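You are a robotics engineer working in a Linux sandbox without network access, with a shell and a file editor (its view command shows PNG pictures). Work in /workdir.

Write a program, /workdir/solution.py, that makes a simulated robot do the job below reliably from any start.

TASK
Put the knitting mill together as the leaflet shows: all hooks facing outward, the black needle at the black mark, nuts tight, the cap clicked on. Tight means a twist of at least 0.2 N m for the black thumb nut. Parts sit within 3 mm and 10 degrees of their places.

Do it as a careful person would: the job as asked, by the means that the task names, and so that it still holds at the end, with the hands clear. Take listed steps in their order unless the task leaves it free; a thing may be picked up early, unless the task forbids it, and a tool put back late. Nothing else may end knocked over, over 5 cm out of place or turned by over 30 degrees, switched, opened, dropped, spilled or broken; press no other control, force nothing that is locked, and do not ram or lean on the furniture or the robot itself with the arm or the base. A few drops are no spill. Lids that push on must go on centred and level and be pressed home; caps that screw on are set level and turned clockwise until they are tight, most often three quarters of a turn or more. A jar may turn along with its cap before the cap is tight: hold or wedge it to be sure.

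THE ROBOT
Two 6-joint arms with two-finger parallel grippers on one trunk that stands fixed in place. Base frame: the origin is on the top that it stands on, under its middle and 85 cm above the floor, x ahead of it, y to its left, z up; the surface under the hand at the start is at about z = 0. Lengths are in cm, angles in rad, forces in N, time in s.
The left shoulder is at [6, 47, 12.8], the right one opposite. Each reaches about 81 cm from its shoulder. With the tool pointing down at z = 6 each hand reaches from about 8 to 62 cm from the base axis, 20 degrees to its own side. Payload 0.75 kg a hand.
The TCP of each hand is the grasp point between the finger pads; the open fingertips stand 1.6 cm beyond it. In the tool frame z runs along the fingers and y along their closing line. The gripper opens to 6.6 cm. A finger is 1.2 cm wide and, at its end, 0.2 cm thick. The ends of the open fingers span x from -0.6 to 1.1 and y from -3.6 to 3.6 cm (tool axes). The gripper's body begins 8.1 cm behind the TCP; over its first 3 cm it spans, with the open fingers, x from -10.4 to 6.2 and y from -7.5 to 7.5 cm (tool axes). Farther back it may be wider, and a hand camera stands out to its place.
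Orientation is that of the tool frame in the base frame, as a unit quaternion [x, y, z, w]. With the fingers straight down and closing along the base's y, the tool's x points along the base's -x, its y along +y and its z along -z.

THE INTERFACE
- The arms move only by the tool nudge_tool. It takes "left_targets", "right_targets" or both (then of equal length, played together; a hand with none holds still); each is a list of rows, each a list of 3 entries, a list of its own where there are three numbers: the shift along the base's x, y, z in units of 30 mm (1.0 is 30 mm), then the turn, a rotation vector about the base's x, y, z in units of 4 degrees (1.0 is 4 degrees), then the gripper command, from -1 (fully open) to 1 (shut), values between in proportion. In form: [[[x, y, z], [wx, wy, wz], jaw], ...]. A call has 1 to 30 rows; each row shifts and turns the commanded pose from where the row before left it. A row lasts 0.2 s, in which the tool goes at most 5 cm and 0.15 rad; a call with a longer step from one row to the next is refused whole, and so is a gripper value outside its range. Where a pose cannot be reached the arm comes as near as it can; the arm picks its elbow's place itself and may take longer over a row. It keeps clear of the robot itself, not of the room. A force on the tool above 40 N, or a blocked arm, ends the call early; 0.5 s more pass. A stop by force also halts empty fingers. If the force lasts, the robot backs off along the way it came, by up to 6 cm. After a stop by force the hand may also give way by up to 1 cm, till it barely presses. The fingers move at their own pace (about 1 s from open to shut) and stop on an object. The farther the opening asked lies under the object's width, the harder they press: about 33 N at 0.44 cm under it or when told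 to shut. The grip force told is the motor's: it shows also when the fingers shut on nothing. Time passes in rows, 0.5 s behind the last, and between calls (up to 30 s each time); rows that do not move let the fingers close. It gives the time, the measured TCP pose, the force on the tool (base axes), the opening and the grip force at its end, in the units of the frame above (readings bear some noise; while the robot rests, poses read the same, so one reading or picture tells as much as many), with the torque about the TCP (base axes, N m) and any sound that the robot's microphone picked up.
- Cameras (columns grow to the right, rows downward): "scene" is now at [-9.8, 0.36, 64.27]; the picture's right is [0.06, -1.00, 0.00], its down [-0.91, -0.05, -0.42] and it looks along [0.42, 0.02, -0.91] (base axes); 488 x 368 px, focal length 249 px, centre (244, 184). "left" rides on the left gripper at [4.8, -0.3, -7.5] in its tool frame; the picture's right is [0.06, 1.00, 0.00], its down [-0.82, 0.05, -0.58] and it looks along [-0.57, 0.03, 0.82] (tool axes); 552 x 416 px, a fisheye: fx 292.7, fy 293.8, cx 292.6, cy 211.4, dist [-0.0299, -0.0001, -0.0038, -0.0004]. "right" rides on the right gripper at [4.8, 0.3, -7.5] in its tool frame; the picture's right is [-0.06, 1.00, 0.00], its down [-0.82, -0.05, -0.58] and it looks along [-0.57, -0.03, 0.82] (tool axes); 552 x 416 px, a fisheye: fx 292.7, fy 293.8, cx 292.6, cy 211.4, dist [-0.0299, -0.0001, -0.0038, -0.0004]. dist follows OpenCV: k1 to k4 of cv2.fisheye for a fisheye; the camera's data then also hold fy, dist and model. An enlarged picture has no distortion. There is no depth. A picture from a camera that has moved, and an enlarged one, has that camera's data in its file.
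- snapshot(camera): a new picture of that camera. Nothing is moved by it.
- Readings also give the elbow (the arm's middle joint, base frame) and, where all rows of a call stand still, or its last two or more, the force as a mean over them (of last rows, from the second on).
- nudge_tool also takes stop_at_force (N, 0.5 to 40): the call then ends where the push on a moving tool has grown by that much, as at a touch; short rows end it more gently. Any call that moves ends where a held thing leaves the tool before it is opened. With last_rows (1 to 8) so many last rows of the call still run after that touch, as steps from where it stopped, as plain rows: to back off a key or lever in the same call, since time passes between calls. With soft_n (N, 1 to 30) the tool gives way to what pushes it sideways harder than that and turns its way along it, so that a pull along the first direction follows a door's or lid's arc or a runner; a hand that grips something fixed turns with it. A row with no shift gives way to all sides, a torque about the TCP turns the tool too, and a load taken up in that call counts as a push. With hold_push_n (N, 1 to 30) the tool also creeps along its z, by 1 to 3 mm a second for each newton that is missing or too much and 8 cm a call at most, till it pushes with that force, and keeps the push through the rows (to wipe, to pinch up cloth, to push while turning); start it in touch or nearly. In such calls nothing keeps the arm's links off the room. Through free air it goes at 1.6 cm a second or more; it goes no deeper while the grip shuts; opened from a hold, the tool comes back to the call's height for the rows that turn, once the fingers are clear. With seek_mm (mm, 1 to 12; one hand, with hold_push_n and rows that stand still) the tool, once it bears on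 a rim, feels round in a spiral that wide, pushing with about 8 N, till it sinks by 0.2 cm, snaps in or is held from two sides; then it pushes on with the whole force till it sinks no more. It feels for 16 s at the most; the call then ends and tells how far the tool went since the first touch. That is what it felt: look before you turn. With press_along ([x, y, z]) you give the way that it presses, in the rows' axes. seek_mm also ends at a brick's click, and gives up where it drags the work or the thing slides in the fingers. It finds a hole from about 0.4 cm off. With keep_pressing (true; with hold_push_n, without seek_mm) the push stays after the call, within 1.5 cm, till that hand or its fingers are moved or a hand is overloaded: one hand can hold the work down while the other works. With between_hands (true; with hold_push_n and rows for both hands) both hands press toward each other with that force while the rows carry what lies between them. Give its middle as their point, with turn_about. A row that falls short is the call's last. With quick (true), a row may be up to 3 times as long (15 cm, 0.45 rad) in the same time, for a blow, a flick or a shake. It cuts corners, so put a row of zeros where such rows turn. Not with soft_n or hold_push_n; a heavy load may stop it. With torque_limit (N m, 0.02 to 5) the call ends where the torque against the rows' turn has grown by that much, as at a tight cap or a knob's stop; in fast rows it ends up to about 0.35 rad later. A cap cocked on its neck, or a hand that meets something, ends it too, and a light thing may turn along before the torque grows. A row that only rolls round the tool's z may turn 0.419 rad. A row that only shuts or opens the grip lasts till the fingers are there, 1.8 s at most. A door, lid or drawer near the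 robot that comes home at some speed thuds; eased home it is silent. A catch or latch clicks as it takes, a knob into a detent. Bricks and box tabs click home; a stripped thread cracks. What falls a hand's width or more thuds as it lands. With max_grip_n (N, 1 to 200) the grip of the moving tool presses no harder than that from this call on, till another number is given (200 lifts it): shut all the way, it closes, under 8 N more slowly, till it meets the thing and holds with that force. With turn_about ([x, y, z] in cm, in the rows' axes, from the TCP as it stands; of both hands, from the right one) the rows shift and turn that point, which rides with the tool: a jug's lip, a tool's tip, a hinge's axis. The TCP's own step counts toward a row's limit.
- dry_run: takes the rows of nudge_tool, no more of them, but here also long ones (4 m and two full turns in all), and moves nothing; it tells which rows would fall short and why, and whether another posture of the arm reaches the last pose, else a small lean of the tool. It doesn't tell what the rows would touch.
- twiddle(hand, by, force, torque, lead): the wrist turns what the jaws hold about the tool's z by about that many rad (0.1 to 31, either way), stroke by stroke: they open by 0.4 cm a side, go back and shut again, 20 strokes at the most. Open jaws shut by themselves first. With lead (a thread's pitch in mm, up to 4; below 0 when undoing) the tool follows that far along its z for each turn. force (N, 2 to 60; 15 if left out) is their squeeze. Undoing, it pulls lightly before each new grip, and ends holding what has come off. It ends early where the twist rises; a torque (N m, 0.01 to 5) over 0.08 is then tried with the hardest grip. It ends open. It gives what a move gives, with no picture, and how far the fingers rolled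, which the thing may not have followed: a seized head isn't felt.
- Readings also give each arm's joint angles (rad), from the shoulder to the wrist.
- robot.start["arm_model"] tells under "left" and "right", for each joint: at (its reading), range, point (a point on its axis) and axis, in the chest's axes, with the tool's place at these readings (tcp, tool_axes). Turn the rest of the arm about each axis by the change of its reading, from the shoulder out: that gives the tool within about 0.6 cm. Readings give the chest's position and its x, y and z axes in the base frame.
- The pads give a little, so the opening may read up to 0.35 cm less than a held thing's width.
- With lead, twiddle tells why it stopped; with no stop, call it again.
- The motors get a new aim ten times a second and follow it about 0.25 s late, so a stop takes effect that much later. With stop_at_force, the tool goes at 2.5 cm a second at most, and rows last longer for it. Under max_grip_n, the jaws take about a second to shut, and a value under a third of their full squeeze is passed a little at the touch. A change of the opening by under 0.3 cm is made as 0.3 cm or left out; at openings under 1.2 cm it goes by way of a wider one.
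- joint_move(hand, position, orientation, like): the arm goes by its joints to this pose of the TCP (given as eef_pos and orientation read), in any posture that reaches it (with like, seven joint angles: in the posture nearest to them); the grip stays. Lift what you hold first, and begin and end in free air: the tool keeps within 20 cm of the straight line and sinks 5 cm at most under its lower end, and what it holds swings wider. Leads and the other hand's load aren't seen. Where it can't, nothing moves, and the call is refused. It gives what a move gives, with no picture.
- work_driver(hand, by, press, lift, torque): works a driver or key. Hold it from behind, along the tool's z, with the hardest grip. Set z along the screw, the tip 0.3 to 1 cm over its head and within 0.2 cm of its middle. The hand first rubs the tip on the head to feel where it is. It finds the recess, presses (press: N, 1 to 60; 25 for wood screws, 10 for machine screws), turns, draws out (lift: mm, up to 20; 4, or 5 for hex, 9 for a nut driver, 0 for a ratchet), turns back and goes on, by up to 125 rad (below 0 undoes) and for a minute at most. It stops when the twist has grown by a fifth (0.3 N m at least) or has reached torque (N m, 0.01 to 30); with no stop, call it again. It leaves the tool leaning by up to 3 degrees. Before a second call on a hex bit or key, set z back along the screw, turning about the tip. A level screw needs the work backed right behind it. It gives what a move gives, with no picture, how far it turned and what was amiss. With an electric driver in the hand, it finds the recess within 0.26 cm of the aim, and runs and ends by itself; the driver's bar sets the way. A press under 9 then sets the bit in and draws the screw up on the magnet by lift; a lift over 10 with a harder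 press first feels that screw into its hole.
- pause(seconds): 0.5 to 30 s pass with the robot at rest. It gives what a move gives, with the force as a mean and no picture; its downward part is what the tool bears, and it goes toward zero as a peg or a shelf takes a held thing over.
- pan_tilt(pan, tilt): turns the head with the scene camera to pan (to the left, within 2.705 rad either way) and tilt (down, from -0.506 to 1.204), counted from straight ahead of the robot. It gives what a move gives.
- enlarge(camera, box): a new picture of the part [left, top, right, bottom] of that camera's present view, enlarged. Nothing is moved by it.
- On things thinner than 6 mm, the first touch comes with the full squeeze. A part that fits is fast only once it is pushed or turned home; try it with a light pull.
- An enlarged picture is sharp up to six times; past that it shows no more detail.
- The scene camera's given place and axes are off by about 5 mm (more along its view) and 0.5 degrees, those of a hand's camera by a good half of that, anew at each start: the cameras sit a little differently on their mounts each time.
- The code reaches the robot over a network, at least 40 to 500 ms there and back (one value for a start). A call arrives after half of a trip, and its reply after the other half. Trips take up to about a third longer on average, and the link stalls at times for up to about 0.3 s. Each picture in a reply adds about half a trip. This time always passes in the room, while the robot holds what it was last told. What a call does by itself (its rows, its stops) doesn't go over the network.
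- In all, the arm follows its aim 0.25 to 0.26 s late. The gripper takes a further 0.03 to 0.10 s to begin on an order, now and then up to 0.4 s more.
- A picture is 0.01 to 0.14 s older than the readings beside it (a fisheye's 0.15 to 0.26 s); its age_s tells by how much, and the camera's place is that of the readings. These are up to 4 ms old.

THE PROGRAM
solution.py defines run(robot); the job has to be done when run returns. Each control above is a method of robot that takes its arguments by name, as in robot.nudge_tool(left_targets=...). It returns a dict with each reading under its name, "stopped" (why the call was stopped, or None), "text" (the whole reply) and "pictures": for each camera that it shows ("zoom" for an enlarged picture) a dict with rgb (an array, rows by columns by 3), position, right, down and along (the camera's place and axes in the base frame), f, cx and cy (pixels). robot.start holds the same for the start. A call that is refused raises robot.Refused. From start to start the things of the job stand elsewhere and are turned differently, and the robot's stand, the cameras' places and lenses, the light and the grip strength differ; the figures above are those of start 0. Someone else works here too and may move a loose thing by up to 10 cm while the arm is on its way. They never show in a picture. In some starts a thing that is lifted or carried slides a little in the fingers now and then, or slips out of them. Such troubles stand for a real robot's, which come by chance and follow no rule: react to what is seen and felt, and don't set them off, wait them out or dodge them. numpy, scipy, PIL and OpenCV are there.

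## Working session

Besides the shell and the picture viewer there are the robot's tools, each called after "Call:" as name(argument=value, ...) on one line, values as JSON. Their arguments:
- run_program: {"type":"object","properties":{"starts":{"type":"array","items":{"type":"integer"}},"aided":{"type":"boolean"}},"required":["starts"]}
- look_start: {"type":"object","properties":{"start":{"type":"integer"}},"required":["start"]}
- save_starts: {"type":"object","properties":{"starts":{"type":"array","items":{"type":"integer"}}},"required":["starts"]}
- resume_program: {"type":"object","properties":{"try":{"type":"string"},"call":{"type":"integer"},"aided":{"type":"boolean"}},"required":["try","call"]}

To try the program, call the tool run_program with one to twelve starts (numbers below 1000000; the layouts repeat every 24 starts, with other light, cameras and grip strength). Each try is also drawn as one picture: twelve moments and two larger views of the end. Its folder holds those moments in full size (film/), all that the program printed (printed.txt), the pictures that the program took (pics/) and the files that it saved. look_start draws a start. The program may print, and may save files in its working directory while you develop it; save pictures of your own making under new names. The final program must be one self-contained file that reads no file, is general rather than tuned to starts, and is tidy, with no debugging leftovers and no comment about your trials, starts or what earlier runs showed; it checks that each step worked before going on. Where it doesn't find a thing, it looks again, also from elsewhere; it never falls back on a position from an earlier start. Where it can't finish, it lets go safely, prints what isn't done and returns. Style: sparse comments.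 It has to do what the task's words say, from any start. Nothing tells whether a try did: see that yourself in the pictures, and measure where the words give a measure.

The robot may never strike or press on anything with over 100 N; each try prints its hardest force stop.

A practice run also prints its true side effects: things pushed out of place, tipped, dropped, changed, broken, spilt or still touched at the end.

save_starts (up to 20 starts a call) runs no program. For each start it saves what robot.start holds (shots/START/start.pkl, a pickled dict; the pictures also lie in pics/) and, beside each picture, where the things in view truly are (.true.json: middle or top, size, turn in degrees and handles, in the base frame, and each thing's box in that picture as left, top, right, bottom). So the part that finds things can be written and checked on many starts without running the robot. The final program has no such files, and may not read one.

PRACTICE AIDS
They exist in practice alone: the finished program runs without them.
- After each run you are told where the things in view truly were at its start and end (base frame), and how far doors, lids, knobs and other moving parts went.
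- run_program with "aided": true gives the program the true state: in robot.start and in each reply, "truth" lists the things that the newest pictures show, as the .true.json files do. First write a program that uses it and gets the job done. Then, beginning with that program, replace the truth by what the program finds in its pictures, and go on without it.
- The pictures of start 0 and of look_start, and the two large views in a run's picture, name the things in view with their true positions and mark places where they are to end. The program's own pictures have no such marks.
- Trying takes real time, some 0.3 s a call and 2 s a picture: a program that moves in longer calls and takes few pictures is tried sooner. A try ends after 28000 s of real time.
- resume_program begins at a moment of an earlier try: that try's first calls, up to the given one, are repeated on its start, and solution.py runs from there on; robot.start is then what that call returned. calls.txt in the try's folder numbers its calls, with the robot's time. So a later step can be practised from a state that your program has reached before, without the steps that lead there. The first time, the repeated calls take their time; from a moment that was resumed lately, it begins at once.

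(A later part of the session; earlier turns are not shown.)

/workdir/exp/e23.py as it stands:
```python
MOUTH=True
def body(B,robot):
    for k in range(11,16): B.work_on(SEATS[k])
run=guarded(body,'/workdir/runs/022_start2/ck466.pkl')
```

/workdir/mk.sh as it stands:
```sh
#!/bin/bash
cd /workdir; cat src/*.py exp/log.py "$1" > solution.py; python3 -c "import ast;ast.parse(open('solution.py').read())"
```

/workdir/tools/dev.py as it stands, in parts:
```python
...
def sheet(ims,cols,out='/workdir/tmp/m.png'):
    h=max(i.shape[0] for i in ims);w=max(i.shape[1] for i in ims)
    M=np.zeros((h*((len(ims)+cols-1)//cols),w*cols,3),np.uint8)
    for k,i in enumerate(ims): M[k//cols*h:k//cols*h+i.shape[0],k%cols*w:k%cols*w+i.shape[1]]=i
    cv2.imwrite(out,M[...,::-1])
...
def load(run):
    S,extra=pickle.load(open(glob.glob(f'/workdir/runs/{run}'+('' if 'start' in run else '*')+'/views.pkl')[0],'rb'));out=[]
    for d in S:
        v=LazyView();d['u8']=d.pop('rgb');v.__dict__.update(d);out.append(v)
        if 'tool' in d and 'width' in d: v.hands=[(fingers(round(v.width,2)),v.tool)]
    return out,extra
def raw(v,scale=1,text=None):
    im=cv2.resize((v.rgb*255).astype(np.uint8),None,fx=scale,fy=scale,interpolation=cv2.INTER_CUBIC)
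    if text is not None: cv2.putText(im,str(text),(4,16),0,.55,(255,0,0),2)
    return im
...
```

```bash
cd /workdir && cat src/g_plan.py src/h_work.py
```

```text
# ---------------------------------------------------------------- planning

HOVER = 3.5


class Plan:
    """Which arm takes a piece by which grasp, where it lies and where it goes."""

    def __init__(self, cost, arm, piece, grasp, start, seat, turn):
        self.cost, self.arm, self.piece, self.grasp = cost, arm, piece, grasp
        self.start, self.seat, self.turn = start, seat, turn


def room(tool, opening, points):
    """The least gap between the hand and the points."""
    solids = fingers(round(opening, 1)) + PALM
    lowest = min(put(tool, s.corners)[:, 2].min() for s in solids)
    local = put(inv(tool), points[points[:, 2] > lowest])
    gaps = [2.0]
    for solid in solids:
        near = local[((local > solid.corners.min(0) - 1) & (local < solid.corners.max(0) + 1)).all(1)]
        gaps += [-solid.depth(near).max()] if len(near) else []
    return min(gaps)


def stance_cost(bench, arm, tool, opening, rise, points):
    """What speaks against the hand being at a pose and rising from it; infinite if it cannot."""
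    if tool[2, 2] > -0.3:
        return np.inf
    tips = put(tool, np.concatenate([s.corners for s in fingers(round(opening, 1))]))
    palm = put(tool, np.concatenate([s.corners for s in PALM]))
    sunk = (bench.ground(tips) - tips[:, 2]).max()
    if sunk > 0.35 or (palm[:, 2] - bench.ground(palm)).min() < 1.2:
        return np.inf
    gap_left = room(tool, opening, points)
    q = arm.angles(tool) if gap_left > -0.15 else None
    high = None if q is None else arm.angles(raised(tool, rise))
    if high is None:
        return np.inf
    margin = min((np.minimum(a - arm.limits[:, 0], arm.limits[:, 1] - a)).min() for a in (q, high))
    return (12 * max(0, 0.55 - gap_left) ** 2 + 8 * max(0, sunk) + 3 * max(0, 0.15 - margin) + 0.15 * abs(q[5])
            + 4 * max(0, tool[2, 2] + 0.62) + 0.4 * abs(q[3]) + 0.04 * max(0, norm(tool[:2, 3] - arm.points[0, :2]) - 42))


def plans(bench, piece, start, seats):
    """All ways to carry a piece from a pose to one of the seats, the best first."""
    part, points, found = piece.part, bench.obstacles(piece), []
    own = np.concatenate([s.edges[:, 0] for s in part.shape])
    near = {seat: points[np.linalg.norm(points - put(T, part.middle), axis=1) < 24]
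            for seat, T in [(None, start)] + [(seat, bench.mill @ seat.T) for seat in seats]}
    for grasp, arm in itertools.product(part.grasps, bench.arms):
        if abs((start @ grasp.T)[2, 1]) > 0.72 or room(grasp.T, grasp.width + 0.3, own) < -0.05:
            continue
        picks = sorted(((stance_cost(bench, arm, start @ turn @ grasp.T, grasp.opening, HOVER, near[None]), start @ turn)
                        for turn in part.turns), key=lambda pick: pick[0])
        if picks[0][0] == np.inf:
            continue
        places = [(seat.cost + stance_cost(bench, arm, bench.mill @ seat.T @ turn @ grasp.T, grasp.width + 0.7,
                                           seat.entry + seat.lookout + 0.5, near[seat]), seat, turn)
                  for seat in seats for turn in part.turns]
        more, seat, turn = min(places, key=lambda place: place[0])
        found += [Plan(grasp.cost + cost + more, arm, piece, grasp, T, seat, turn)
                  for cost, T in picks[:3] if cost + more < np.inf]
    return sorted(found, key=lambda plan: plan.cost)


def stands(bench, piece):
    """Where a long part can be stood up for a new grip."""
    if piece.part is GREEN and piece.holder is not MILL:
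        socket = SEATS[-1]
        return [Seat(GREEN, socket.T @ spin(a * DEG), socket.entry, 0.0, socket.landmark, socket.lookout, cost=2)
                for a in (90, 180, 270)]
    if piece.part not in (BLUE, BLACK) or piece.holder is RACK:
        return []
    holes = [T @ pose([0, y, 0]) for shape, T in bench.holders if shape is RACK for y in RACK_HOLES]
    return [Seat(piece.part, inv(bench.mill) @ T @ spin(a), 2.0, cost=2) for T in holes for a in (0, np.pi)
            if all(norm(other.T[:3, 3] - T[:3, 3]) > 1 for other in bench.pieces)]


def free_spots(bench, piece, seat):
    """Places on the board where a piece can be laid so that a second grip gets it to its seat."""
    points = bench.obstacles(piece)
    points = points[points[:, 2] > BOARD + 0.1, :2]
    rest = max(piece.part.rests, key=lambda rest: rest[2, :3] @ piece.T[2, :3])
    rest = moved(rest, -put(rest, piece.part.middle) * [1, 1, 0])
    spots = []
    for xs, ys in ((range(18, 30), range(18, 30)), (range(18, 30), range(-29, -17)), (range(10, 13), range(-4, 5))):
        free, x, y = max((np.linalg.norm(points - (x, y), axis=1).min(), x, y) for x in xs for y in ys)
        for yaw in range(0, piece.part.period or 1, 45) if free > piece.part.radius else ():
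            T = pose([x, y, 0], rot(Z * yaw * DEG)) @ rest
            onward = plans(bench, piece, T, [seat] + stands(bench, piece))
            spots += [Seat(piece.part, inv(bench.mill) @ T, 0.0, 0.1, cost=3 + plan.cost) for plan in onward[:1]]
    return spots


# ---------------------------------------------------------------- the work

TWIST, ENOUGH = 0.29, 0.23  # N m beyond the wrist's own friction: aimed at, and taken when the fingers slip
THREAD = 12 * np.pi  # rad from the thread's start down to the lug
NUDGES = [(0, 0), (0, 0), *(0.13 * radial(a * DEG)[:2] for a in (0, 180, 90, 270))]


class Fitter(Bench):

    def __init__(self, robot):
        super().__init__(robot)
        self.plan, self.gripped, self.held = None, None, None

    def choose(self, seat):
        """The plan for a seat: straight there if possible, else by way of a stand or a free spot."""
        def loose():
            free = sorted((p for p in self.pieces if p.part is seat.part and p.seat is None), key=lambda p: p.middle[1])
            return [p for p in self.pieces if p.seat is seat] or free

        if not loose() and not self.search(seat.part):
            raise Trouble(f"no {seat.part.name} is to be seen")
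        found = []
        for places, limit in ((lambda p: [seat], 2.5), (lambda p: stands(self, p), 6),
                              (lambda p: free_spots(self, p, seat), np.inf)):
            for piece in loose():
                seats = places(piece)
                found = sorted(found + (plans(self, piece, piece.T, seats) if seats else []), key=lambda plan: plan.cost)
                while found and found[0].cost < limit:
                    plan = found.pop(0)
                    tool = plan.start @ plan.grasp.T
                    if tool[0, 3] > 16 or not plan.arm.meets_robot(*self.route(plan.arm, plan.arm.true(), tool)):
                        return plan
                    say("  meets robot")  #D
        raise Trouble(f"no grip is found for the {seat.part.name}")

    def close_look(self, arm, part, T, also=()):
        view = arm.look(np.concatenate([put(T, part.corners), *also]), 3.5)
        keep(view, part.name, arm, T0=T, mill=self.mill)  #D
        return view

    def inspect(self, arm, piece, T):
        """Where the hand's camera shows a piece that should lie at T."""
        part, others = piece.part, self.things(piece)
        view = self.close_look(arm, part, T)
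        if piece.holder is RACK:
            prior = spread([0.12, 0.12, 0.05], [0.7, 0.7, 2], pivot=6 * Z)
            fit = best_fit([view], part, [T, T @ spin(np.pi)], prior, others)
        elif piece.holder is MILL:
            fit = best_fit([view], part, [T], spread([0.08, 0.08, 0.05], [2.5, 2.5, 2], pivot=Z), others)
        else:
            fit = self.set_down([view], part, best_fit([view], part, [T], self.resting(part, T, 0.5), others).T, others)
        say("  inspect %.2f %.2f %.2f" % (fit.score, fit.share, fit.cover), wrel(T, fit.T))  #D
        if fit.score < 0.4:
            self.pieces.remove(piece)
            raise Trouble(f"the {part.name} is not where it was")
        return fit.T

    def take(self, plan):
        """Grips and lifts the piece; tells whether it lay as planned."""
        arm, piece, grasp = plan.arm, plan.piece, plan.grasp
        arm.jaw = grasp.opening
        self.travel(arm, raised(plan.start @ grasp.T, HOVER))
        piece.T = self.inspect(arm, piece, plan.start)
        off, tool = gap(plan.start, piece.T), piece.T @ grasp.T
        if (norm(off[:2]) > 0.8 or norm(off[3:5]) > 8 * DEG or abs(off[5]) > 20 * DEG
                or not arm.reaches(tool, raised(tool, HOVER))):
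            return False
        plan.start = piece.T
        arm.sink(raised(tool, 0.6), 0.9, 0.12, tries=3)
        arm.go(tool, speed=0.5, free=False, still=2)
        say("  at grasp", wrel(tool, arm.true()))  #D
        if arm.true()[2, 3] > tool[2, 3] + 0.35:
            raise Trouble(f"the fingers did not get round the {piece.part.name}")
        width = arm.grip(0, 200)
        say("  width", width, wrel(tool, arm.true()))  #D
        if not grasp.width - 0.4 < width < grasp.width + 0.3:
            raise Trouble(f"the {piece.part.name} was missed")
        centre = pose(grasp.centre)
        nominal = inv(grasp.T) @ centre
        self.gripped = moved(nominal, gap(nominal, inv(arm.true()) @ piece.T @ centre) * [1, 0, 1, 0, 1, 0]) @ inv(centre)
        piece.holder, piece.seat, self.plan, self.held = arm, None, plan, self.gripped
        arm.go(raised(tool, 2.6), speed=0.6, free=False)
        self.still_held()
        return True

    def still_held(self):
        if self.plan.arm.width < self.plan.grasp.width - 0.45:
            raise Trouble(f"the {self.plan.piece.part.name} slipped from the fingers")

    def see_held(self, plan, view):
        """Measures the piece's pose in the hand: as it was gripped, unless it has clearly slid."""
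        piece, tool = plan.piece, plan.arm.true()
        T, others = tool @ self.gripped, self.things(piece)
        lever, swivel = T[:3, :3] @ plan.grasp.centre, 5 if piece.part in (YELLOW, THUMB_NUT, RED) else 1.2
        pivot = pose(T[:3, 3] + lever, tool[:3, :3])
        slides = [pivot @ pose([x, 0, z], rot(Y * a * DEG)) @ inv(pivot) @ T
                  for x, z, a in ((0, 0, 0), (0, 0.4, 0), (0.3, 0, 0), (-0.3, 0, 0), (0, 0, 7), (0, 0, -7))]
        fit = best_fit([view], piece.part, [T], spread([0.1, 0.06, 0.1], [0.5, 2, swivel], tool, lever), others)
        slid = best_fit([view], piece.part, slides, spread([0.3, 0.06, 0.4], [0.5, 7, swivel], tool, lever), others, T)
        say("  in hand %.2f %.2f" % (fit.score, fit.share), rel(T, fit.T), "slid %.2f" % slid.score, rel(T, slid.T), "width", plan.arm.width)  #D
        if slid.score > fit.score + 0.08:
            fit, self.gripped = slid, inv(tool) @ slid.T
        piece.T, self.held = fit.T, inv(tool) @ fit.T

    def aim(self, plan):
        """Looks at the mill and at what the hand holds; gives the pose that the piece is to get."""
        arm, piece, seat = plan.arm, plan.piece, plan.seat
        self.still_held()
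        views = [arm.look()]
        keep(views[0], "wide", arm, mill=self.mill, T0=arm.true() @ self.held)  #D
        if piece.part not in (YELLOW, TEAL):
            mouth = put(self.mill @ seat.T, disc(1.6, seat.entry, seat.entry, 8))
            views.append(self.close_look(arm, piece.part, arm.true() @ self.held, [mouth]))
        piece.T = arm.true() @ self.held
        mill = self.see_mill(arm, *views)
        self.see_held(plan, views[-1])
        if seat.T[2, 3] < BOARD + 1:
            return self.mill @ seat.T @ plan.turn
        if mill is None or norm(gap(self.mill @ seat.T, mill @ seat.T)[:3]) > 0.7:
            raise Trouble("the mill is not where it was")
        if seat.landmark is not None:
            shape, T = seat.landmark
            shift, clarity = align(views[-1], shape, mill @ T, [(piece.part.shape, piece.T)])
            say("   landmark %.2f" % clarity, shift * 10)  #D
            keep(views[-1], "landmark", arm, T0=piece.T, mill=mill, seat=piece.part.name, L=mill @ T)  #D
            mill = moved(mill, shift * (clarity > 1.15))
        return mill @ seat.T @ plan.turn

    def lower(self, arm, end, heights):
        """Takes the held piece down by stages until something bears it; gives its height over the end."""
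        for height in heights:
            arm.go(raised(end, height) @ inv(self.held), speed=0.5, free=False, still=2)
            above = (arm.true() @ self.held)[2, 3] - end[2, 3]
            say("   lower %.2f" % height, wrel(end, arm.true() @ self.held), arm.reply[arm.side + "_wrist_force"], sounds(arm))  #D
            if above - height > 0.45:
                break
        return above

    def insert(self, plan):
        arm, seat, part = plan.arm, plan.seat, plan.piece.part
        end = self.mill @ seat.T @ plan.turn
        self.travel(arm, raised(end, seat.entry + seat.lookout) @ inv(self.held), put(self.held, part.corners), plan.piece)
        heights = [*np.arange(seat.entry - 0.25, seat.release + 0.3, -1.1), seat.release, seat.release - 0.3]
        for nudge in NUDGES:
            end = moved(self.aim(plan), nudge)
            if part is THUMB_NUT and (tilt(plan.piece.T) > 5 * DEG or norm(self.held[:2, 3]) > 0.3):
                raise Trouble("the nut sits askew in the fingers")
            points = put(self.held, [-7 * X, 7 * X] if part is TEAL else [0 * X])
            arm.sink(raised(end, seat.entry + 0.3) @ inv(self.held), 0.5, 0.06, points)
            MOUTH and keep(arm.look(put(end, disc(1, seat.entry, seat.entry, 8)), 5), "mouth", arm, T0=arm.true() @ self.held, mill=end @ inv(seat.T @ plan.turn))  #D
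            above = self.lower(arm, end, heights)
            MOUTH and above > 1 and keep(arm.look(put(end, disc(1, seat.entry, seat.entry, 8)), 5), "stuck", arm, T0=arm.true() @ self.held, mill=end @ inv(seat.T @ plan.turn))  #D
            self.still_held()
            if above < seat.release + 0.25:
                return end
            arm.go(raised(end, seat.entry + seat.lookout) @ inv(self.held), speed=0.8, free=False, still=3)
        raise Trouble(f"the {part.name} does not go in")

    def let_go(self, arm):
        tool = arm.true()
        arm.ease()
        arm.grip(min(OPEN, arm.width + 0.85))
        back = tool @ pose(-HOVER * Z)
        if arm.reaches(back):
            arm.go(back, speed=1.0, free=False, still=2)

    def clicked(self):
        return self.sounds[-1:] == ["snap"]

    def click_on(self, arm, tool):
        """Presses the held cap down, harder by steps, until it is heard to snap on and stays on."""
        for _ in range(3):
            for force in range(4, 37, 4):
                if self.clicked() or not arm.go(tool, free=False, still=3, push=force):
                    break
                say("   press", force, wrel(tool, arm.true()), arm.reply[arm.side + "_wrist_force"])  #D
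            arm.ease()
            if self.clicked():
                return
        raise Trouble("the cap does not click on")

    def carry(self, plan):
        """Takes the held piece to the plan's seat; a nut is started on its thread and stays in the fingers."""
        arm, piece, seat = plan.arm, plan.piece, plan.seat
        if piece.part is RED:
            self.sounds.clear()
        end = self.insert(plan)
        if piece.part is RED:
            self.click_on(arm, end @ inv(self.held))
        piece.T, self.plan = end, None
        piece.holder = MILL if seat.T[2, 3] > BOARD + 1 else RACK if seat.entry else None
        piece.seat = seat if seat in SEATS else None
        if piece.part is THUMB_NUT:
            arm.roll(1.5, 0.2)
            arm.ease()
            piece.turned = 1.5
        else:
            self.let_go(arm)

    def check(self, arm, piece):
        view = self.close_look(arm, piece.part, piece.T)
        starts = [raised(piece.T, z) for z in np.arange(0, piece.seat.entry + 0.3, 0.8)]
        fit = best_fit([view], piece.part, starts, spread([0.08, 0.08, 0.3], [1.5, 1.5, 3]), self.things(piece))
        say("  check %.2f %.2f %.2f" % (fit.score, fit.share, fit.cover), wrel(piece.T, fit.T))  #D
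        proud = fit.T[2, 3] > piece.T[2, 3] + 0.7 and piece.part is not YELLOW  # the clamp ring takes that one down
        if fit.cover < 0.3 or proud:
            piece.T = fit.T
            raise Trouble(f"the {piece.part.name} is not on its seat")

    def centre_on(self, arm, piece, pad, clearance):
        """Brings the open fingers round a nut on its stud, pad cm along them and clearance above the lug."""
        T = raised(self.mill @ piece.seat.T, 0.6 * max(0, 1 - piece.turned / THREAD))
        tool = arm.true()
        starts = [moved(T, s * (tool[:3, 3] - T[:3, 3]) * [1, 1, 0]) @ spin(a * DEG) for a in (-10, 0, 10) for s in (0, 1)]
        fit = best_fit([self.close_look(arm, THUMB_NUT, T)], THUMB_NUT, starts, spread([0.3, 0.3, 0.1], [0.5, 0.5, 15]),
                       self.things(piece))
        say("  centre %.2f %.2f %.2f" % (fit.score, fit.share, fit.cover), wrel(T, fit.T), wrel(tool, fit.T)[:2])  #D
        if fit.share < 0.2:
            raise Trouble("the nut is not on its stud")
        place = [*fit.T[:2, 3], piece.seat.T[2, 3] + 1.5 + clearance]
        goal = hand_pose(place, heading(-tool[:3, 0]) / DEG) @ pose(-pad * X)
        if norm(gap(tool, goal)[:2]) > 0.08 or abs(gap(tool, goal)[2]) > 0.15:
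            arm.go(raised(goal, 0.6), speed=1.0)
            arm.sink(goal, 0.3, 0.07, tries=3)
            arm.ease()
        return goal

    def run_down(self, arm, piece, drag):
        """Turns a nut stroke by stroke until the twist rises; notes in drag the torque of free strokes."""
        tool = None
        for stroke in range(12):
            arm.grip(4.1)
            look = stroke % 3 == 0 or norm(gap(tool, arm.true())[:3]) > 0.25
            arm.roll(-2.8 - arm.q[5] * arm.spin, still=3 * look)
            if look:
                tool = self.centre_on(arm, piece, 0.0, 0.6)
            if arm.grip(0, 20) < 2.3:
                raise Trouble("the nut was missed")
            before, fast = arm.q[5], np.clip(THREAD - 2 - piece.turned, 0, 5.6)
            ran = all(arm.roll(angle, step, torque_limit=limit)
                      for angle, step, limit in ((fast, 0.4, 0.2), (5.6 - fast, 0.1, 0.12)) if angle > 0.05)
            piece.turned += abs(arm.q[5] - before)
            self.st(arm, "roll %.1f" % piece.turned, tool)  #D
            if not ran:
                return
            drag.append(arm.reply[arm.side + "_torque"][2])
        raise Trouble("the nut does not come to rest on the lug")

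    def cinch(self, arm, piece, drag):
        """Turns a nut on in small steps with the hardest grip; gives the greatest twist that it took."""
        arm.grip(4.1)
        arm.roll(-1.5 - arm.q[5] * arm.spin, still=3)
        tool = self.centre_on(arm, piece, 0.35, 0.35)
        width, torques, twist = arm.grip(0, 200), [], 0.0
        while len(torques) < 30 and twist < TWIST and arm.width > max(width - 0.06, 2.3):
            arm.roll(0.03, still=3)
            self.st(arm, "fine", tool)  #D
            torques.append(arm.reply[arm.side + "_torque"][2])
            if len(torques) >= 3:
                twist = max(twist, np.mean(torques[-3:]) - np.mean(drag))
            if len(torques) > 9 and twist < 0.07:
                break
        piece.turned += 0.03 * len(torques)
        arm.roll(-0.03)
        say("  twist %.2f drag %.2f" % (twist, np.mean(drag)))  #D
        return twist

    def tighten(self, arm, piece):
        if arm in self.parked:
            arm.jaw = 4.1
            self.travel(arm, hand_pose(put(self.mill @ piece.seat.T, 4 * Z), -70 * arm.sign), but=piece)
        drag, twist = [0.07], 0.0
        for attempt in range(4):
            if twist < 0.07:
                self.run_down(arm, piece, drag)
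            twist = max(twist, self.cinch(arm, piece, drag))
            if twist >= (ENOUGH if attempt else TWIST):
                self.let_go(arm)
                return
        raise Trouble("the nut does not get tight")

    def st(self, arm, tag, tool):  #D
        say("    ", tag, "q6 %.3f lag %.3f" % (arm.q[5], arm.aim[5] - arm.q[5]), wrel(tool, arm.true())[:3], arm.reply[arm.side + "_wrist_force"], arm.reply[arm.side + "_torque"][2], arm.width, sounds(arm))  #D

    def work_on(self, seat):
        """One go at a seat."""
        piece = next((p for p in self.pieces if p.seat is seat), None)
        arm = self.arms[int(seat.T[1, 3] < 0)]
        if piece is None or seat.part is not THUMB_NUT:
            plan = self.choose(seat)
            arm, piece = plan.arm, plan.piece
            say("==", SEATS.index(seat), seat.part.name, arm.side, "cost %.2f" % plan.cost, "t", self.robot.t, "call", self.robot.n, "staged" * (plan.seat is not seat), "yaw/lean", [(round(heading(-T[:3, 0]) / DEG), round(180 - tilt(T) / DEG)) for T in (plan.start @ plan.grasp.T, self.mill @ plan.seat.T @ plan.turn @ plan.grasp.T)])  #D
            if not self.take(plan):
                return
            self.carry(plan)
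            if plan.seat is not seat:
                return
            if seat.part is not THUMB_NUT:
                self.check(arm, piece)
        if seat.part is THUMB_NUT:
            self.tighten(arm, piece)
            self.track_mill()
        piece.home = True

    def put_back(self):
        """Sets down what a hand still holds where it was taken, and opens the hands."""
        plan = self.plan
        if plan is not None and plan.arm.width > plan.grasp.width - 0.45:
            arm, tool = plan.arm, plan.start @ inv(self.held)
            self.travel(arm, raised(tool, HOVER), put(self.held, plan.piece.part.corners), plan.piece)
            arm.sink(raised(tool, 2.3), 0.5, 0.06, put(self.held, [0 * X]))
            self.lower(arm, plan.start, (1.7, 1.0, 0.4, 0))
        self.plan = None
        for arm in self.arms:
            if arm not in self.parked:
                self.let_go(arm)

    def open_seats(self):
        done = [piece.seat for piece in self.pieces if piece.home and (piece.part is not RED or self.clicked())]
        return [seat for seat in SEATS if seat not in done]

    def take_stock(self):
        self.put_back()
        self.track_mill()
        self.review()
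        self.survey()

    def prepare(self):
        self.find_mill()
        self.survey()
        for arm in self.arms:
            self.calibrate(arm)

    def assemble(self):
        goes, sure = dict.fromkeys(SEATS, 0), True
        while self.open_seats():
            seat = self.open_seats()[0]
            checkpoint(self, SEATS.index(seat))  #D
            goes[seat] += 1
            if goes[seat] > 10:
                raise Trouble(f"the {seat.part.name} could not be fitted")
            try:
                if sure:
                    self.work_on(seat)
                if not sure or not self.open_seats():
                    self.take_stock()
                sure = True
            except Trouble as trouble:
                say("!!", trouble, "t", self.robot.t, "call", self.robot.n, [sounds(a) for a in self.arms])  #D
                sure = False


def run(robot):
    fitter = Fitter(robot)
    try:
        fitter.prepare()
        fitter.assemble()
    except Trouble as trouble:
        print(f"Stopped because {trouble}.")
        with contextlib.suppress(Trouble):
            fitter.put_back()
            fitter.park(*fitter.arms)
    left = [seat.part.name for seat in fitter.open_seats()]
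    print("Not fitted: " + ", ".join(left) if left else "The mill is put together.")
```

```bash
cd /workdir && ./mk.sh exp/e23.py && cat tools/dev.py && cat tmp/stat.py
```

```text
import pickle,sys,glob,json
from scipy.optimize import least_squares
LAGLOG=[];MOUTH=False
def say(*a): print(*a)
def keep(v,*a,**k): return v
def rel(A,Bt):
    D=inv(A)@Bt;return (np.r_[D[:3,3],rotvec(D[:3,:3])]*np.r_[[10]*3,[57.3]*3]).round(1)
def wrel(A,Bt): return (gap(A,Bt)*np.r_[[10]*3,[57.3]*3]).round(1)
for f in sorted(glob.glob('/workdir/src/*.py')): exec(open(f).read())
np.set_printoptions(precision=3, suppress=True, linewidth=200)
def oldviews(path):
    L=pickle.load(open(path,'rb'));out=[];last=None
    for n,k,r in L:
        if 'left_eef_pos' in r: last=r
        if n in('snapshot','enlarge'):
            c=View(list(r['pictures'].values())[0]);c.name=k['camera'];c.r=last;c.zoom=n=='enlarge';c.hands=[];out.append(c)
    return L,out
def overlay(view,things,scale=3,box=None,fit=None):
    im=cv2.resize((view.rgb*255).clip(0,255).astype(np.uint8),None,fx=scale,fy=scale,interpolation=cv2.INTER_CUBIC)
    for i,(s,T) in enumerate(things):
        _,uv,*_=contour(view,s,T,view.hands+things[:i]+things[i+1:])
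        for u in (uv+.5)*scale-.5: cv2.circle(im,tuple(np.round(u*16).astype(int)),10,(0,0,255),-1,cv2.LINE_AA,4)
    if box is not None: im=im[int(box[1]*scale):int(box[3]*scale),int(box[0]*scale):int(box[2]*scale)]
    return im
def sheet(ims,cols,out='/workdir/tmp/m.png'):
    h=max(i.shape[0] for i in ims);w=max(i.shape[1] for i in ims)
    M=np.zeros((h*((len(ims)+cols-1)//cols),w*cols,3),np.uint8)
    for k,i in enumerate(ims): M[k//cols*h:k//cols*h+i.shape[0],k%cols*w:k%cols*w+i.shape[1]]=i
    cv2.imwrite(out,M[...,::-1])
def ortho(view,z,xr,yr,res=40):
    xx,yy=np.meshgrid(np.arange(xr[1],xr[0],-1/res),np.arange(yr[1],yr[0],-1/res),indexing='ij')
    im=(view.sample(view.project(np.stack([xx,yy,0*xx+z],-1)))*255).astype(np.uint8)
    for x in range(int(np.ceil(xr[0])),int(xr[1])+1):
        for y in range(int(np.ceil(yr[0])),int(yr[1])+1):
            cv2.circle(im,(int((yr[1]-y)*res),int((xr[1]-x)*res)),1,(0,0,255),-1)
    return im
def allsolids(shape): return [x for s in shape for x in [s]+list(s.holes)]
def refine(build,par,obs,fixed=(),rounds=3,reach=3,sig=0.3,quiet=False):
    """obs: list of dict(views,T,prior,others); build(par)->shape"""
    names=[k for k in par if k not in fixed];par=dict(par);par0=dict(par)
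    for it in range(rounds):
        shape=build(par);S=allsolids(shape);C=np.concatenate([s.corners for s in S])
        dC=np.array([(np.concatenate([s.corners for s in allsolids(build({**par,k:par[k]+1e-3}))])-C)/1e-3 for k in names])
        PP=[];DD=[];o0=0
        for s in S:
            n=len(s.corners)
            for P,run in s.edges[:,:2]:
                v=s.corners-P;t=v@unit(run);on=np.linalg.norm(v-t[:,None]*unit(run),axis=1)<1e-4
                i=np.where(on&(t<0),t,-1e9).argmax();j=np.where(on&(t>0),t,1e9).argmin();w=-t[i]/(t[j]-t[i])
                PP.append(P);DD.append((1-w)*dC[:,o0+i]+w*dC[:,o0+j])
            o0+=n
        from scipy.spatial import cKDTree
        tree=cKDTree(PP);DD=np.array(DD);n=len(names)+1
        H=np.diag([sig**-2]*(n-1)+[1.]);g=np.r_[[(par0[k]-par[k])/sig**2 for k in names],0];e2=0;ws=0
        for o in obs:
            o.setdefault('T0',o['T'])
            f=Fit(o['views'],shape,o['T0'],o['prior'],o.get('others',()),reaches=(reach+2,reach,reach),start=o['T']);o['T']=f.T;o['fit']=f
            if not hasattr(f,'found'): continue
            J=[];M=[];W=[]
            for view,local,target,normal,w,con in f.found:
                P=put(f.T,local);uv=view.project(P)
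                G=1e3*np.stack([((view.project(P+1e-3*e)-uv)*normal).sum(1) for e in np.eye(3)],1)
                D=DD[tree.query(local)[1]]@f.T[:3,:3].T
                J.append(np.c_[np.einsum('nkj,nj->nk',D,G),con,G,np.cross(P-f.T[:3,3],G)]);m=((target-uv)*normal).sum(1)
                M.append(m);W.append(w/(1+(m/(reach/2.5))**2)**2)
            J=np.concatenate(J);M=np.concatenate(M);W=np.concatenate(W)
            A=J.T@(J*W[:,None]);b=J.T@(M*W);A[n:,n:]+=o['prior'];b[n:]+=o['prior']@gap(f.T,o['T0'])
            K=A[:n,n:]@np.linalg.inv(A[n:,n:]);H+=A[:n,:n]-K@A[n:,:n];g+=b[:n]-K@b[n:];e2+=W@M**2;ws+=W.sum()
        d=np.linalg.solve(H,g)
        for k,x in zip(names,d): par[k]+=x
        if not quiet: print('round',it,'rms %.3f'%np.sqrt(e2/ws),'bias px %.2f'%d[-1],'step %.3f'%abs(d[:-1]).max())
    sd=np.sqrt(np.diag(np.linalg.inv(H)))
    print(', '.join('%s=%.3f(%.0f)'%(k,par[k],1000*s) for k,s in zip(names,sd)))
    return par
class LazyView(View):
    def __init__(s): pass
    def __getattr__(s,k):
        if k=='rgb':
            s.rgb=s.u8.astype(np.float32)/255;return s.rgb
        raise AttributeError(k)
def load(run):
    S,extra=pickle.load(open(glob.glob(f'/workdir/runs/{run}'+('' if 'start' in run else '*')+'/views.pkl')[0],'rb'));out=[]
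    for d in S:
        v=LazyView();d['u8']=d.pop('rgb');v.__dict__.update(d);out.append(v)
        if 'tool' in d and 'width' in d: v.hands=[(fingers(round(v.width,2)),v.tool)]
    return out,extra
def raw(v,scale=1,text=None):
    im=cv2.resize((v.rgb*255).astype(np.uint8),None,fx=scale,fy=scale,interpolation=cv2.INTER_CUBIC)
    if text is not None: cv2.putText(im,str(text),(4,16),0,.55,(255,0,0),2)
    return im
class Par(dict): __getattr__=dict.__getitem__
def wire(view,things,scale=1,box=None,hidden=False,col=(0,0,255)):
    im=cv2.resize((view.rgb*255).clip(0,255).astype(np.uint8),None,fx=scale,fy=scale,interpolation=cv2.INTER_CUBIC)
    eye=view.T[:3,3]
    for shape,T in things:
        for s in shape:
            e=put(inv(T),eye);fr=(s.edges[:,2:]*(e-s.edges[:,0])[:,None]).sum(-1)>0
            sharp=(s.edges[:,2]*s.edges[:,3]).sum(1)<.8
            P=put(T,np.concatenate([s.edges[(fr[:,0]!=fr[:,1])|(sharp&fr.any(1))][:,0],s.rims[:,0]]))
            d,_=cast(things,eye,unit(P-eye));ok=(d>np.linalg.norm(P-eye,axis=1)-.1)|hidden
            uv=view.project(P[ok]);uv=uv[view.shows(uv,0)]
            for u in (uv+.5)*scale-.5: cv2.circle(im,tuple(np.round(u*16).astype(int)),12,col,-1,cv2.LINE_AA,4)
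    if box is not None: im=im[int(box[1]*scale):int(box[3]*scale),int(box[0]*scale):int(box[2]*scale)]
    return im
def triang(pairs):
    A=np.zeros((3,3));b=np.zeros(3)
    for v,uv in pairs:
        d=v.rays(np.array(uv,float));M=np.eye(3)-np.outer(d,d);A+=M;b+=M@v.T[:3,3]
    P=np.linalg.solve(A,b)
    return P,[round(norm(v.project(P)-uv),1) for v,uv in pairs]
def crop(v,P,half,size=360,text=None,things=None):
    u=v.project(np.array(P,float));r=half*v.f[0]/norm(v.T[:3,3]-P);s=size/(2*r)
    im=wire(v,things or [],s)
    M=np.array([[1,0,-(u[0]+.5-r)*s],[0,1,-(u[1]+.5-r)*s]]);im=cv2.warpAffine(im,M.round(),(size,size))
    if text is not None: cv2.putText(im,str(text),(4,16),0,.55,(255,0,0),2)
    return im
def uncrop(v,P,half,size,xy):
    u=v.project(np.array(P,float));r=half*v.f[0]/norm(v.T[:3,3]-P);s=size/(2*r)
    o=np.round(-(u+.5-r)*s);return (np.array(xy)-o+.5)/s-.5
def sens(build,par,names):
    from scipy.spatial import cKDTree
    shape=build(par);S=allsolids(shape);C=np.concatenate([s.corners for s in S])
    dC=np.array([(np.concatenate([s.corners for s in allsolids(build({**par,k:par[k]+1e-3}))])-C)/1e-3 for k in names])
    PP=[];DD=[];o0=0
    for s in S:
        for P,run in s.edges[:,:2]:
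            v=s.corners-P;t=v@unit(run);on=np.linalg.norm(v-t[:,None]*unit(run),axis=1)<1e-4
            i=np.where(on&(t<0),t,-1e9).argmax();j=np.where(on&(t>0),t,1e9).argmin();w=-t[i]/(t[j]-t[i])
            PP.append(P);DD.append((1-w)*dC[:,o0+i]+w*dC[:,o0+j])
        o0+=len(s.corners)
    return shape,cKDTree(PP),np.array(DD)
def refine_fixed(build,par,views,sig={},rounds=(12,8,5,3,2),others=lambda v:[]):
    """build(par,view)->shape in the views' frame"""
    names=[k for k in par if sig.get(k,.3)>0];par=dict(par);par0=dict(par);sg=np.array([sig.get(k,.3) for k in names])
    for reach in rounds:
        J=[];M=[];W=[]
        for v in views:
            shape,tree,DD=sens(lambda p:build(Par(p),v),par,names)
            P,uv,normal,own,beyond=contour(v,shape,np.eye(4),others(v))
            if not len(uv): continue
            m,w,con=find_edges(v,uv,normal,own,beyond,reach)
            G=1e3*np.stack([((v.project(P+1e-3*e)-uv)*normal).sum(1) for e in np.eye(3)],1)
            J.append(np.c_[np.einsum('nkj,nj->nk',DD[tree.query(P)[1]],G),con*(v.dist is None),con*(v.dist is not None)]);M.append(m);W.append(w)
        J,M,W=map(np.concatenate,(J,M,W));d=np.zeros(J.shape[1])
        for sc in (reach,reach/2,reach/3):
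            w=W/(1+((M-J@d)/sc)**2)**2
            H=J.T@(J*w[:,None])+np.diag(np.r_[sg**-2,4,4]);d=np.linalg.solve(H,J.T@(M*w)+np.r_[[par0[k]-par[k] for k in names]/sg**2,0,0])
        for k,x in zip(names,d): par[k]+=x
        print('reach',reach,'share %.2f'%(w.sum()/len(w)),'rms %.2f'%np.sqrt(w@(M-J@d)**2/w.sum()),'bloom',d[-2:])
    print(', '.join('%s=%.3f(%.0f)'%(k,par[k],1000*s) for k,s in zip(names,np.sqrt(np.diag(np.linalg.inv(H))))))
    return par
import sys,re,glob
for d in sorted(glob.glob(f'/workdir/runs/{sys.argv[1]}_start*')):
    out=[];cur=None;last=99
    for l in open(d+'/log.txt'):
        if l.startswith('== '):
            cur=[l.split()[1],0,''];out.append(cur);last=-99
        elif l.startswith('!!') and cur: cur[2]+='!';cur=None
        elif l.startswith('   lower') and cur:
            h=float(l.split()[1])
            if h>last: cur[1]+=1
            last=h
    print(d.split('_')[-1],' '.join(f'{a}:{b}{c}' for a,b,c in out if b or a not in map(str,range(5,16))))
```

Call:
resume_program(try="022_start2", call=466)

```text
start 2: the program ran to its end; ended at 1020 s after 180 calls; force stops 0; side effects: none; picture: runs/023_start2/film.png
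truly, at the start (base frame, cm): yellow gear ring middle [27.2, 29.3, 1.6], turned 92.0 degrees; teal clamp ring middle [24.8, -24.0, 1.4], turned -50.0 degrees; black hook needle middle [11.0, 21.4, 4.5], turned 180.0 degrees; blue hook needle middle [11.0, 17.8, 4.5], turned 180.0 degrees; blue hook needle middle [11.0, 14.2, 4.5], turned 180.0 degrees; blue hook needle middle [11.0, -14.2, 4.5], turned 180.0 degrees; blue hook needle middle [11.0, -17.8, 4.5], turned 180.0 degrees; blue hook needle middle [11.0, -21.4, 4.5], turned 180.0 degrees; blue hook needle middle [11.0, -25.0, 4.5], turned 180.0 degrees; blue hook needle middle [11.0, -28.6, 4.5], turned 180.0 degrees; blue hook needle middle [11.0, -32.2, 4.5], turned 180.0 degrees; blue hook needle middle [11.0, 32.2, 4.5], turned 180.0 degrees; blue hook needle middle [11.0, 28.6, 4.5], turned 180.0 degrees; blue hook needle middle [11.0, 25.0, 4.5], turned 180.0 degrees; white crank wheel middle [10.9, -2.8, 4.2], turned -90.0 degrees; green yarn guide middle [28.4, 17.2, 1.5], turned 159.0 degrees
truly, at the end (base frame, cm): yellow gear ring middle [23.7, 0.3, 3.0], turned 110.0 degrees; teal clamp ring middle [23.8, 0.2, 4.4], turned -62.0 degrees; black hook needle middle [18.7, 0.3, 8.1], turned 179.0 degrees; blue hook needle middle [26.3, 4.5, 8.1], turned 59.0 degrees; blue hook needle middle [28.1, 2.7, 8.1], turned 29.0 degrees; blue hook needle middle [28.7, 0.2, 8.1], turned -1.0 degrees; blue hook needle middle [28.0, -2.3, 8.1], turned -31.0 degrees; blue hook needle middle [26.2, -4.2, 8.1], turned -62.0 degrees; blue hook needle middle [23.6, -4.8, 8.1], turned -92.0 degrees; blue hook needle middle [21.1, -4.1, 8.1], turned -122.0 degrees; blue hook needle middle [19.3, -2.2, 8.1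], turned -151.0 degrees; blue hook needle middle [19.4, 2.9, 8.1], turned 148.0 degrees; blue hook needle middle [21.3, 4.7, 8.1], turned 119.0 degrees; blue hook needle middle [23.8, 5.3, 8.1], turned 89.0 degrees; white crank wheel middle [10.9, -2.8, 4.2], turned -90.0 degrees; green yarn guide middle [28.3, 17.2, 1.5], turned 159.0 degrees
```

```bash
cd /workdir && cut -c1-200 runs/023_start2/log.txt | head -150
```

```text
== 11 blue needle left cost 0.85 t 0 call 467  yaw/lean [(0, 0), (-151, 0)]
   [0 blue needle]
  inspect 0.69 0.56 0.66 [-0.6  1.   0.7 -0.   0.7  1.2]
    sink 0.9 [[0.6, 0.8, 9.6]] [ 0.1 -0.1  0. ]
    sink 0.0 [[-0.1, 0.9, 0.1]] [-0.  -0.1 -0.3]
  at grasp [ 0.1  0.  -0.4 -0.1 -0.1  0.2]
  width 0.53 [-0.2  0.1 -0.5 -0.1  0.3  0.1]
   [1 wide]
   [2 blue needle]
   mill 0.63 n 499 [ 0.   0.   0.   0.  -0.3  0. ]
  in hand 0.47 0.40 [ 1.6 -0.  -1.2  0.9 -1.7  1.5] slid 0.48 [ 3.   0.1 -2.3  1.  -3.5  1.6] width 0.53
    sink 0.5 [[-0.7, -0.3, 3.7]] [ 0.4 -0.3 -0.2]
    sink 0.0 [[-0.2, -1.0, 0.5]] [ 0.1 -0.1  0.2]
    sink 0.0 [[0.2, -0.9, -0.1]] [-0.3  0.   0. ]
    sink 0.0 [[-0.6, 0.1, -0.4]] [ 0.1 -0.1  0. ]
    sink 0.0 [[0.1, 0.4, -1.1]] [-0.   0.1 -0. ]
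   [3 mouth]
   lower 2.25 [ 1.2 -2.2 24.9 -0.5 -0.3  0. ] [-2.8, 3.4, 1.7] []
   lower 1.15 [ 1.8 -2.9 23.9 -1.6 -0.7 -0. ] [-1.0, 2.8, 11.5] []
   [4 stuck]
   [5 wide]
   [6 blue needle]
   mill 0.64 n 517 [ 0.  -0.1  0.2  0.  -0.1  0. ]
  in hand 0.54 0.52 [-0.3  0.1  0.6  0.8  0.8  0.3] slid 0.51 [-0.4  0.2 -3.3  1.3 -1.3 -0.1] width 0.53
    sink 0.5 [[-0.5, 0.7, 4.1]] [ 0.  -0.   0.2]
    sink 0.0 [[-0.0, -0.2, 1.2]] [ 0.1 -0.   0.2]
   [7 mouth]
   lower 2.25 [ 0.9 -0.3 24.1 -0.  -0.3  0. ] [2.1, -4.4, 4.9] []
   lower 1.15 [ 1.7  0.2 13.3 -0.2 -0.4  0. ] [0.9, -3.5, 6.1] []
   lower 0.00 [ 1.8  0.1  2.  -0.1 -0.3  0.1] [1.6, -0.2, 4.8] []
   lower -0.30 [ 2.2 -0.3 -0.7 -0.2 -0.4  0.1] [5.6, -9.5, 13.7] []
   [8 blue needle]
  check 0.41 0.44 0.68 [ 0.4 -0.4  1.  -0.9  0.5  0. ]
== 12 blue needle left cost 0.68 t 827.3 call 504  yaw/lean [(0, 0), (-121, 0)]
   [9 blue needle]
  inspect 0.78 0.80 0.66 [0.3 0.8 0.  0.  0.1 0. ]
    sink 0.9 [[-0.3, 0.7, 8.9]] [-0.2 -0.  -0.1]
    sink 0.0 [[-0.2, 0.3, 0.8]] [-0.1 -0.1 -0.1]
  at grasp [ 0.3  0.2 -0.  -0.2 -0.1  0.1]
  width 0.51 [ 0.2  0.4 -1.2  0.  -0.1  0.1]
   [10 wide]
   [11 blue needle]
   mill 0.70 n 580 [ 0.1 -0.2  0.1 -0.1  0.  -0. ]
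  in hand 0.39 0.36 [ 2.7  0.3 -0.4  1.3 -2.4  1.3] slid 0.41 [ 4.8  0.7 -1.9  1.6 -4.2  1.9] width 0.51
    sink 0.5 [[1.0, 0.5, 4.2]] [ 0.2  0.1 -0.1]
    sink 0.0 [[0.8, 0.8, -1.6]] [-0.1  0.  -0.1]
    sink 0.0 [[-0.9, -0.5, -1.8]] [ 0.  -0.2  0.2]
    sink 0.0 [[-0.4, -0.2, -2.2]] [ 0.  -0.   0.2]
   [12 mouth]
   lower 2.25 [ 0.4 -0.6 23.5 -0.2 -0.1 -0.2] [2.9, -7.8, 13.8] []
   lower 1.15 [ 1.8 -2.1 23.7 -1.  -0.6  0.1] [1.7, -5.5, 20.5] []
   [13 stuck]
   [14 wide]
   [15 blue needle]
   mill 0.69 n 576 [-0.1 -0.2  0.1 -0.1  0.  -0. ]
  in hand 0.45 0.53 [ 0.8  0.8  1.   1.5 -0.  -0.8] slid 0.47 [ 1.2  0.8  2.6  1.4  1.1 -0.1] width 0.51
    sink 0.5 [[0.8, 0.1, 5.2]] [-0.2  0.1 -0.1]
    sink 0.0 [[-0.0, 0.1, 0.4]] [-0.   0.1  0.2]
   [16 mouth]
   lower 2.25 [-0.3 -0.3 25.4 -0.  -0.  -0.1] [3.2, -7.0, 13.2] []
   lower 1.15 [ 0.7 -2.3 25.  -1.2 -0.5 -0. ] [1.2, -4.4, 22.4] []
   [17 stuck]
   [18 wide]
   [19 blue needle]
   mill 0.71 n 559 [ 0.2 -0.2  0.2 -0.1 -0.  -0. ]
  in hand 0.47 0.45 [ 3.4  0.9  0.4  1.8 -2.8 -0.6] slid 0.46 [ 3.5  0.9  0.6  1.7 -2.8 -0.6] width 0.51
    sink 0.5 [[0.6, -0.3, 4.4]] [ 0.   0.3 -0.3]
    sink 0.0 [[0.1, 0.3, -0.1]] [0.1 0.1 0.2]
   [20 mouth]
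   lower 2.25 [-0.3 -0.6 23.8 -0.3  0.1 -0.1] [3.2, -6.4, 13.1] []
   lower 1.15 [ 1.  -2.4 23.8 -1.4 -0.4 -0.1] [2.6, -3.5, 20.3] []
   [21 stuck]
   [22 wide]
   [23 blue needle]
   mill 0.68 n 562 [-0.2 -0.4  0.2 -0.1 -0.  -0. ]
  in hand 0.42 0.46 [ 3.   0.6  0.6  1.4 -2.5 -0.9] slid 0.41 [ 3.4  0.6  2.2  1.3 -2.1 -0.5] width 0.51
    sink 0.5 [[-1.2, -0.1, 5.9]] [ 0.  -0.2  0.2]
    sink 0.0 [[-0.3, -0.0, 0.1]] [-0.2 -0.1 -0. ]
   [24 mouth]
   lower 2.25 [ 0.1 -0.2 24.4 -0.3  0.  -0.1] [0.5, -3.6, 12.5] []
   lower 1.15 [ 1.2 -2.1 24.  -1.3 -0.5 -0. ] [3.1, -4.0, 21.5] []
   [25 stuck]
   [26 wide]
   [27 blue needle]
   mill 0.69 n 572 [ 0.2 -0.3  0.  -0.1 -0.   0. ]
  in hand 0.43 0.47 [ 4.2  0.5  0.5  1.4 -3.8 -0.7] slid 0.42 [ 4.5  0.6  1.5  1.4 -3.6 -0.2] width 0.51
    sink 0.5 [[0.5, -0.3, 6.2]] [ 0.1 -0.  -0.2]
    sink 0.0 [[0.5, -0.3, 3.2]] [ 0.  -0.1 -0. ]
    sink 0.0 [[-0.1, 0.4, -2.5]] [-0.1 -0.  -0.1]
    sink 0.0 [[-0.4, -0.3, -3.7]] [0.2 0.2 0.2]
    sink 0.0 [[-0.4, -0.7, -2.4]] [ 0.1 -0.  -0.1]
    sink 0.0 [[0.6, 0.5, -1.6]] [-0.2 -0.1 -0. ]
   [28 mouth]
   lower 2.25 [ 1.4 -1.3 24.3 -0.4 -0.2  0.1] [-2.1, 4.5, 1.6] []
   lower 1.15 [ 1.2 -0.6 12.2 -0.2 -0.1 -0.1] [3.2, -2.0, 5.3] []
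   lower 0.00 [ 1.1 -1.  -0.1 -0.2 -0.2 -0. ] [2.3, -2.8, 5.0] []
   lower -0.30 [ 0.9 -0.9 -1.8 -0.3 -0.3 -0. ] [4.5, -5.9, 12.0] []
   [29 blue needle]
  check 0.45 0.55 0.61 [ 0.3 -0.5 -0.7  0.5 -0.1  0.3]
== 13 blue needle left cost 0.47 t 910.4 call 570  yaw/lean [(0, 0), (-91, 0)]
   [30 blue needle]
  inspect 0.77 0.85 0.63 [ 0.7  0.9  0.3  0.1  0.2 -0.1]
    sink 0.9 [[-0.6, -0.4, 9.0]] [ 0.1 -0.1  0.1]
    sink 0.0 [[0.1, 0.0, 0.4]] [-0.1  0.3 -0.3]
  at grasp [ 0.2 -0.   0.   0.1 -0.1  0.4]
  width 0.51 [ 0.2 -0.1 -1.2  0.2 -0.1  0.1]
   [31 wide]
   [32 blue needle]
   mill 0.65 n 483 [-0.2 -0.4 -0.4 -0.   0.1 -0. ]
  in hand 0.56 0.55 [ 1.4  0.1  0.5  0.8 -0.9 -0.1] slid 0.49 [ 4.2  0.6 -1.5  1.5 -4.4  1.2] width 0.51
    sink 0.5 [[0.5, -0.5, 5.3]] [ 0.1 -0.1 -0.2]
    sink 0.0 [[0.3, -0.1, 0.6]] [-0.1 -0.1  0.1]
   [33 mouth]
   lower 2.25 [ 0.7 -0.4 25.  -0.3 -0.3 -0.1] [4.6, -7.4, 14.4] []
   lower 1.15 [ 1.8 -3.2 24.7 -1.5 -0.8  0.2] [2.6, -6.1, 21.1] []
   [34 stuck]
   [35 wide]
   [36 blue needle]
   mill 0.66 n 479 [-0.2 -0.5 -0.2 -0.1  0.1 -0.1]
  in hand 0.60 0.54 [ 3.4  0.5  1.4  1.2 -2.5 -0.3] slid 0.61 [ 4.8  0.6  0.9  1.4 -4.1 -0. ] width 0.51
    sink 0.5 [[-0.0, 0.2, 5.4]] [-0.   0.1 -0. ]
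    sink 0.0 [[0.3, 0.0, -0.1]] [-0.1  0.1  0.1]
   [37 mouth]
   lower 2.25 [ 1.1  0.6 22.2  0.  -0.2 -0.1] [0.9, -0.4, 4.2] []
   lower 1.15 [ 0.6  0.5 11.3 -0.  -0.2  0.2] [1.8, -0.7, 5.9] []
   lower 0.00 [ 0.9  0.5  0.   0.  -0.2  0.1] [1.5, -0.9, 5.3] []
   lower -0.30 [ 0.9  0.5 -0.4  0.  -0.2 -0. ] [2.0, -2.5, 14.3] []
   [38 blue needle]
  check 0.49 0.61 0.84 [ 0.2 -0.1  0.3 -0.3 -0.1  0.4]
== 14 blue needle left cost 0.44 t 955.7 call 602  yaw/lean [(0, 0), (-61, 0)]
   [39 blue needle]
  inspect 0.75 0.83 0.64 [0.8 0.8 0.3 0.  0.2 0. ]
    sink 0.9 [[0.3, 0.6, 8.4]] [-0.1 -0.1 -0.1]
    sink 0.0 [[0.4, 0.3, 0.1]] [-0.1 -0.1 -0.1]
  at grasp [ 0.4  0.1 -0.2  0.2 -0.1  0.1]
  width 0.51 [ 0.4 -0.  -0.5  0.1 -0.1  0.1]
   [40 wide]
   [41 blue needle]
   mill 0.66 n 428 [ 0.  -0.6 -0.2  0.   0.3 -0. ]
  in hand 0.70 0.66 [ 0.5 -0.2  0.4  0.5  0.2 -0.1] slid 0.69 [ 0.6 -0.2  0.6  0.5  0.2 -0.1] width 0.51
    sink 0.5 [[-0.5, -0.5, 4.7]] [ 0.1 -0.   0. ]
    sink 0.0 [[-0.2, -0.2, 0.1]] [ 0.1 -0.1 -0. ]
   [42 mouth]
   lower 2.25 [ 0.4  0.2 23.1 -0.2 -0.1 -0. ] [-1.0, -1.9, 6.7] []
   lower 1.15 [ 0.3  0.1 11.7 -0.1 -0.  -0.1] [1.0, -1.3, 5.8] []
   lower 0.00 [ 0.3  0.3  0.3 -0.1 -0.  -0.1] [1.1, -1.0, 5.1] []
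   lower -0.30 [ 0.4  0.1 -0.8 -0.1 -0.   0. ] [2.2, -3.4, 14.1] []
   [43 blue needle]
  check 0.53 0.63 0.82 [-0.2 -0.2  2.5 -1.3 -1.2  1. ]
== 15 blue needle left cost 0.59 t 988.2 call 624  yaw/lean [(0, 0), (-31, 0)]
```

```bash
cd /workdir && cat > tmp/a.py <<'E'
exec(open('tools/dev.py').read())
V,_=load('023_start2')
ims=[]
for i in (11,12,13,15,16,17,19,20,21):
    v=V[i];ims.append(raw(v,1,'%d %s'%(i,v.tag)))
sheet(ims,3)
E
python3 tmp/a.py
```

```text
(no output)
```

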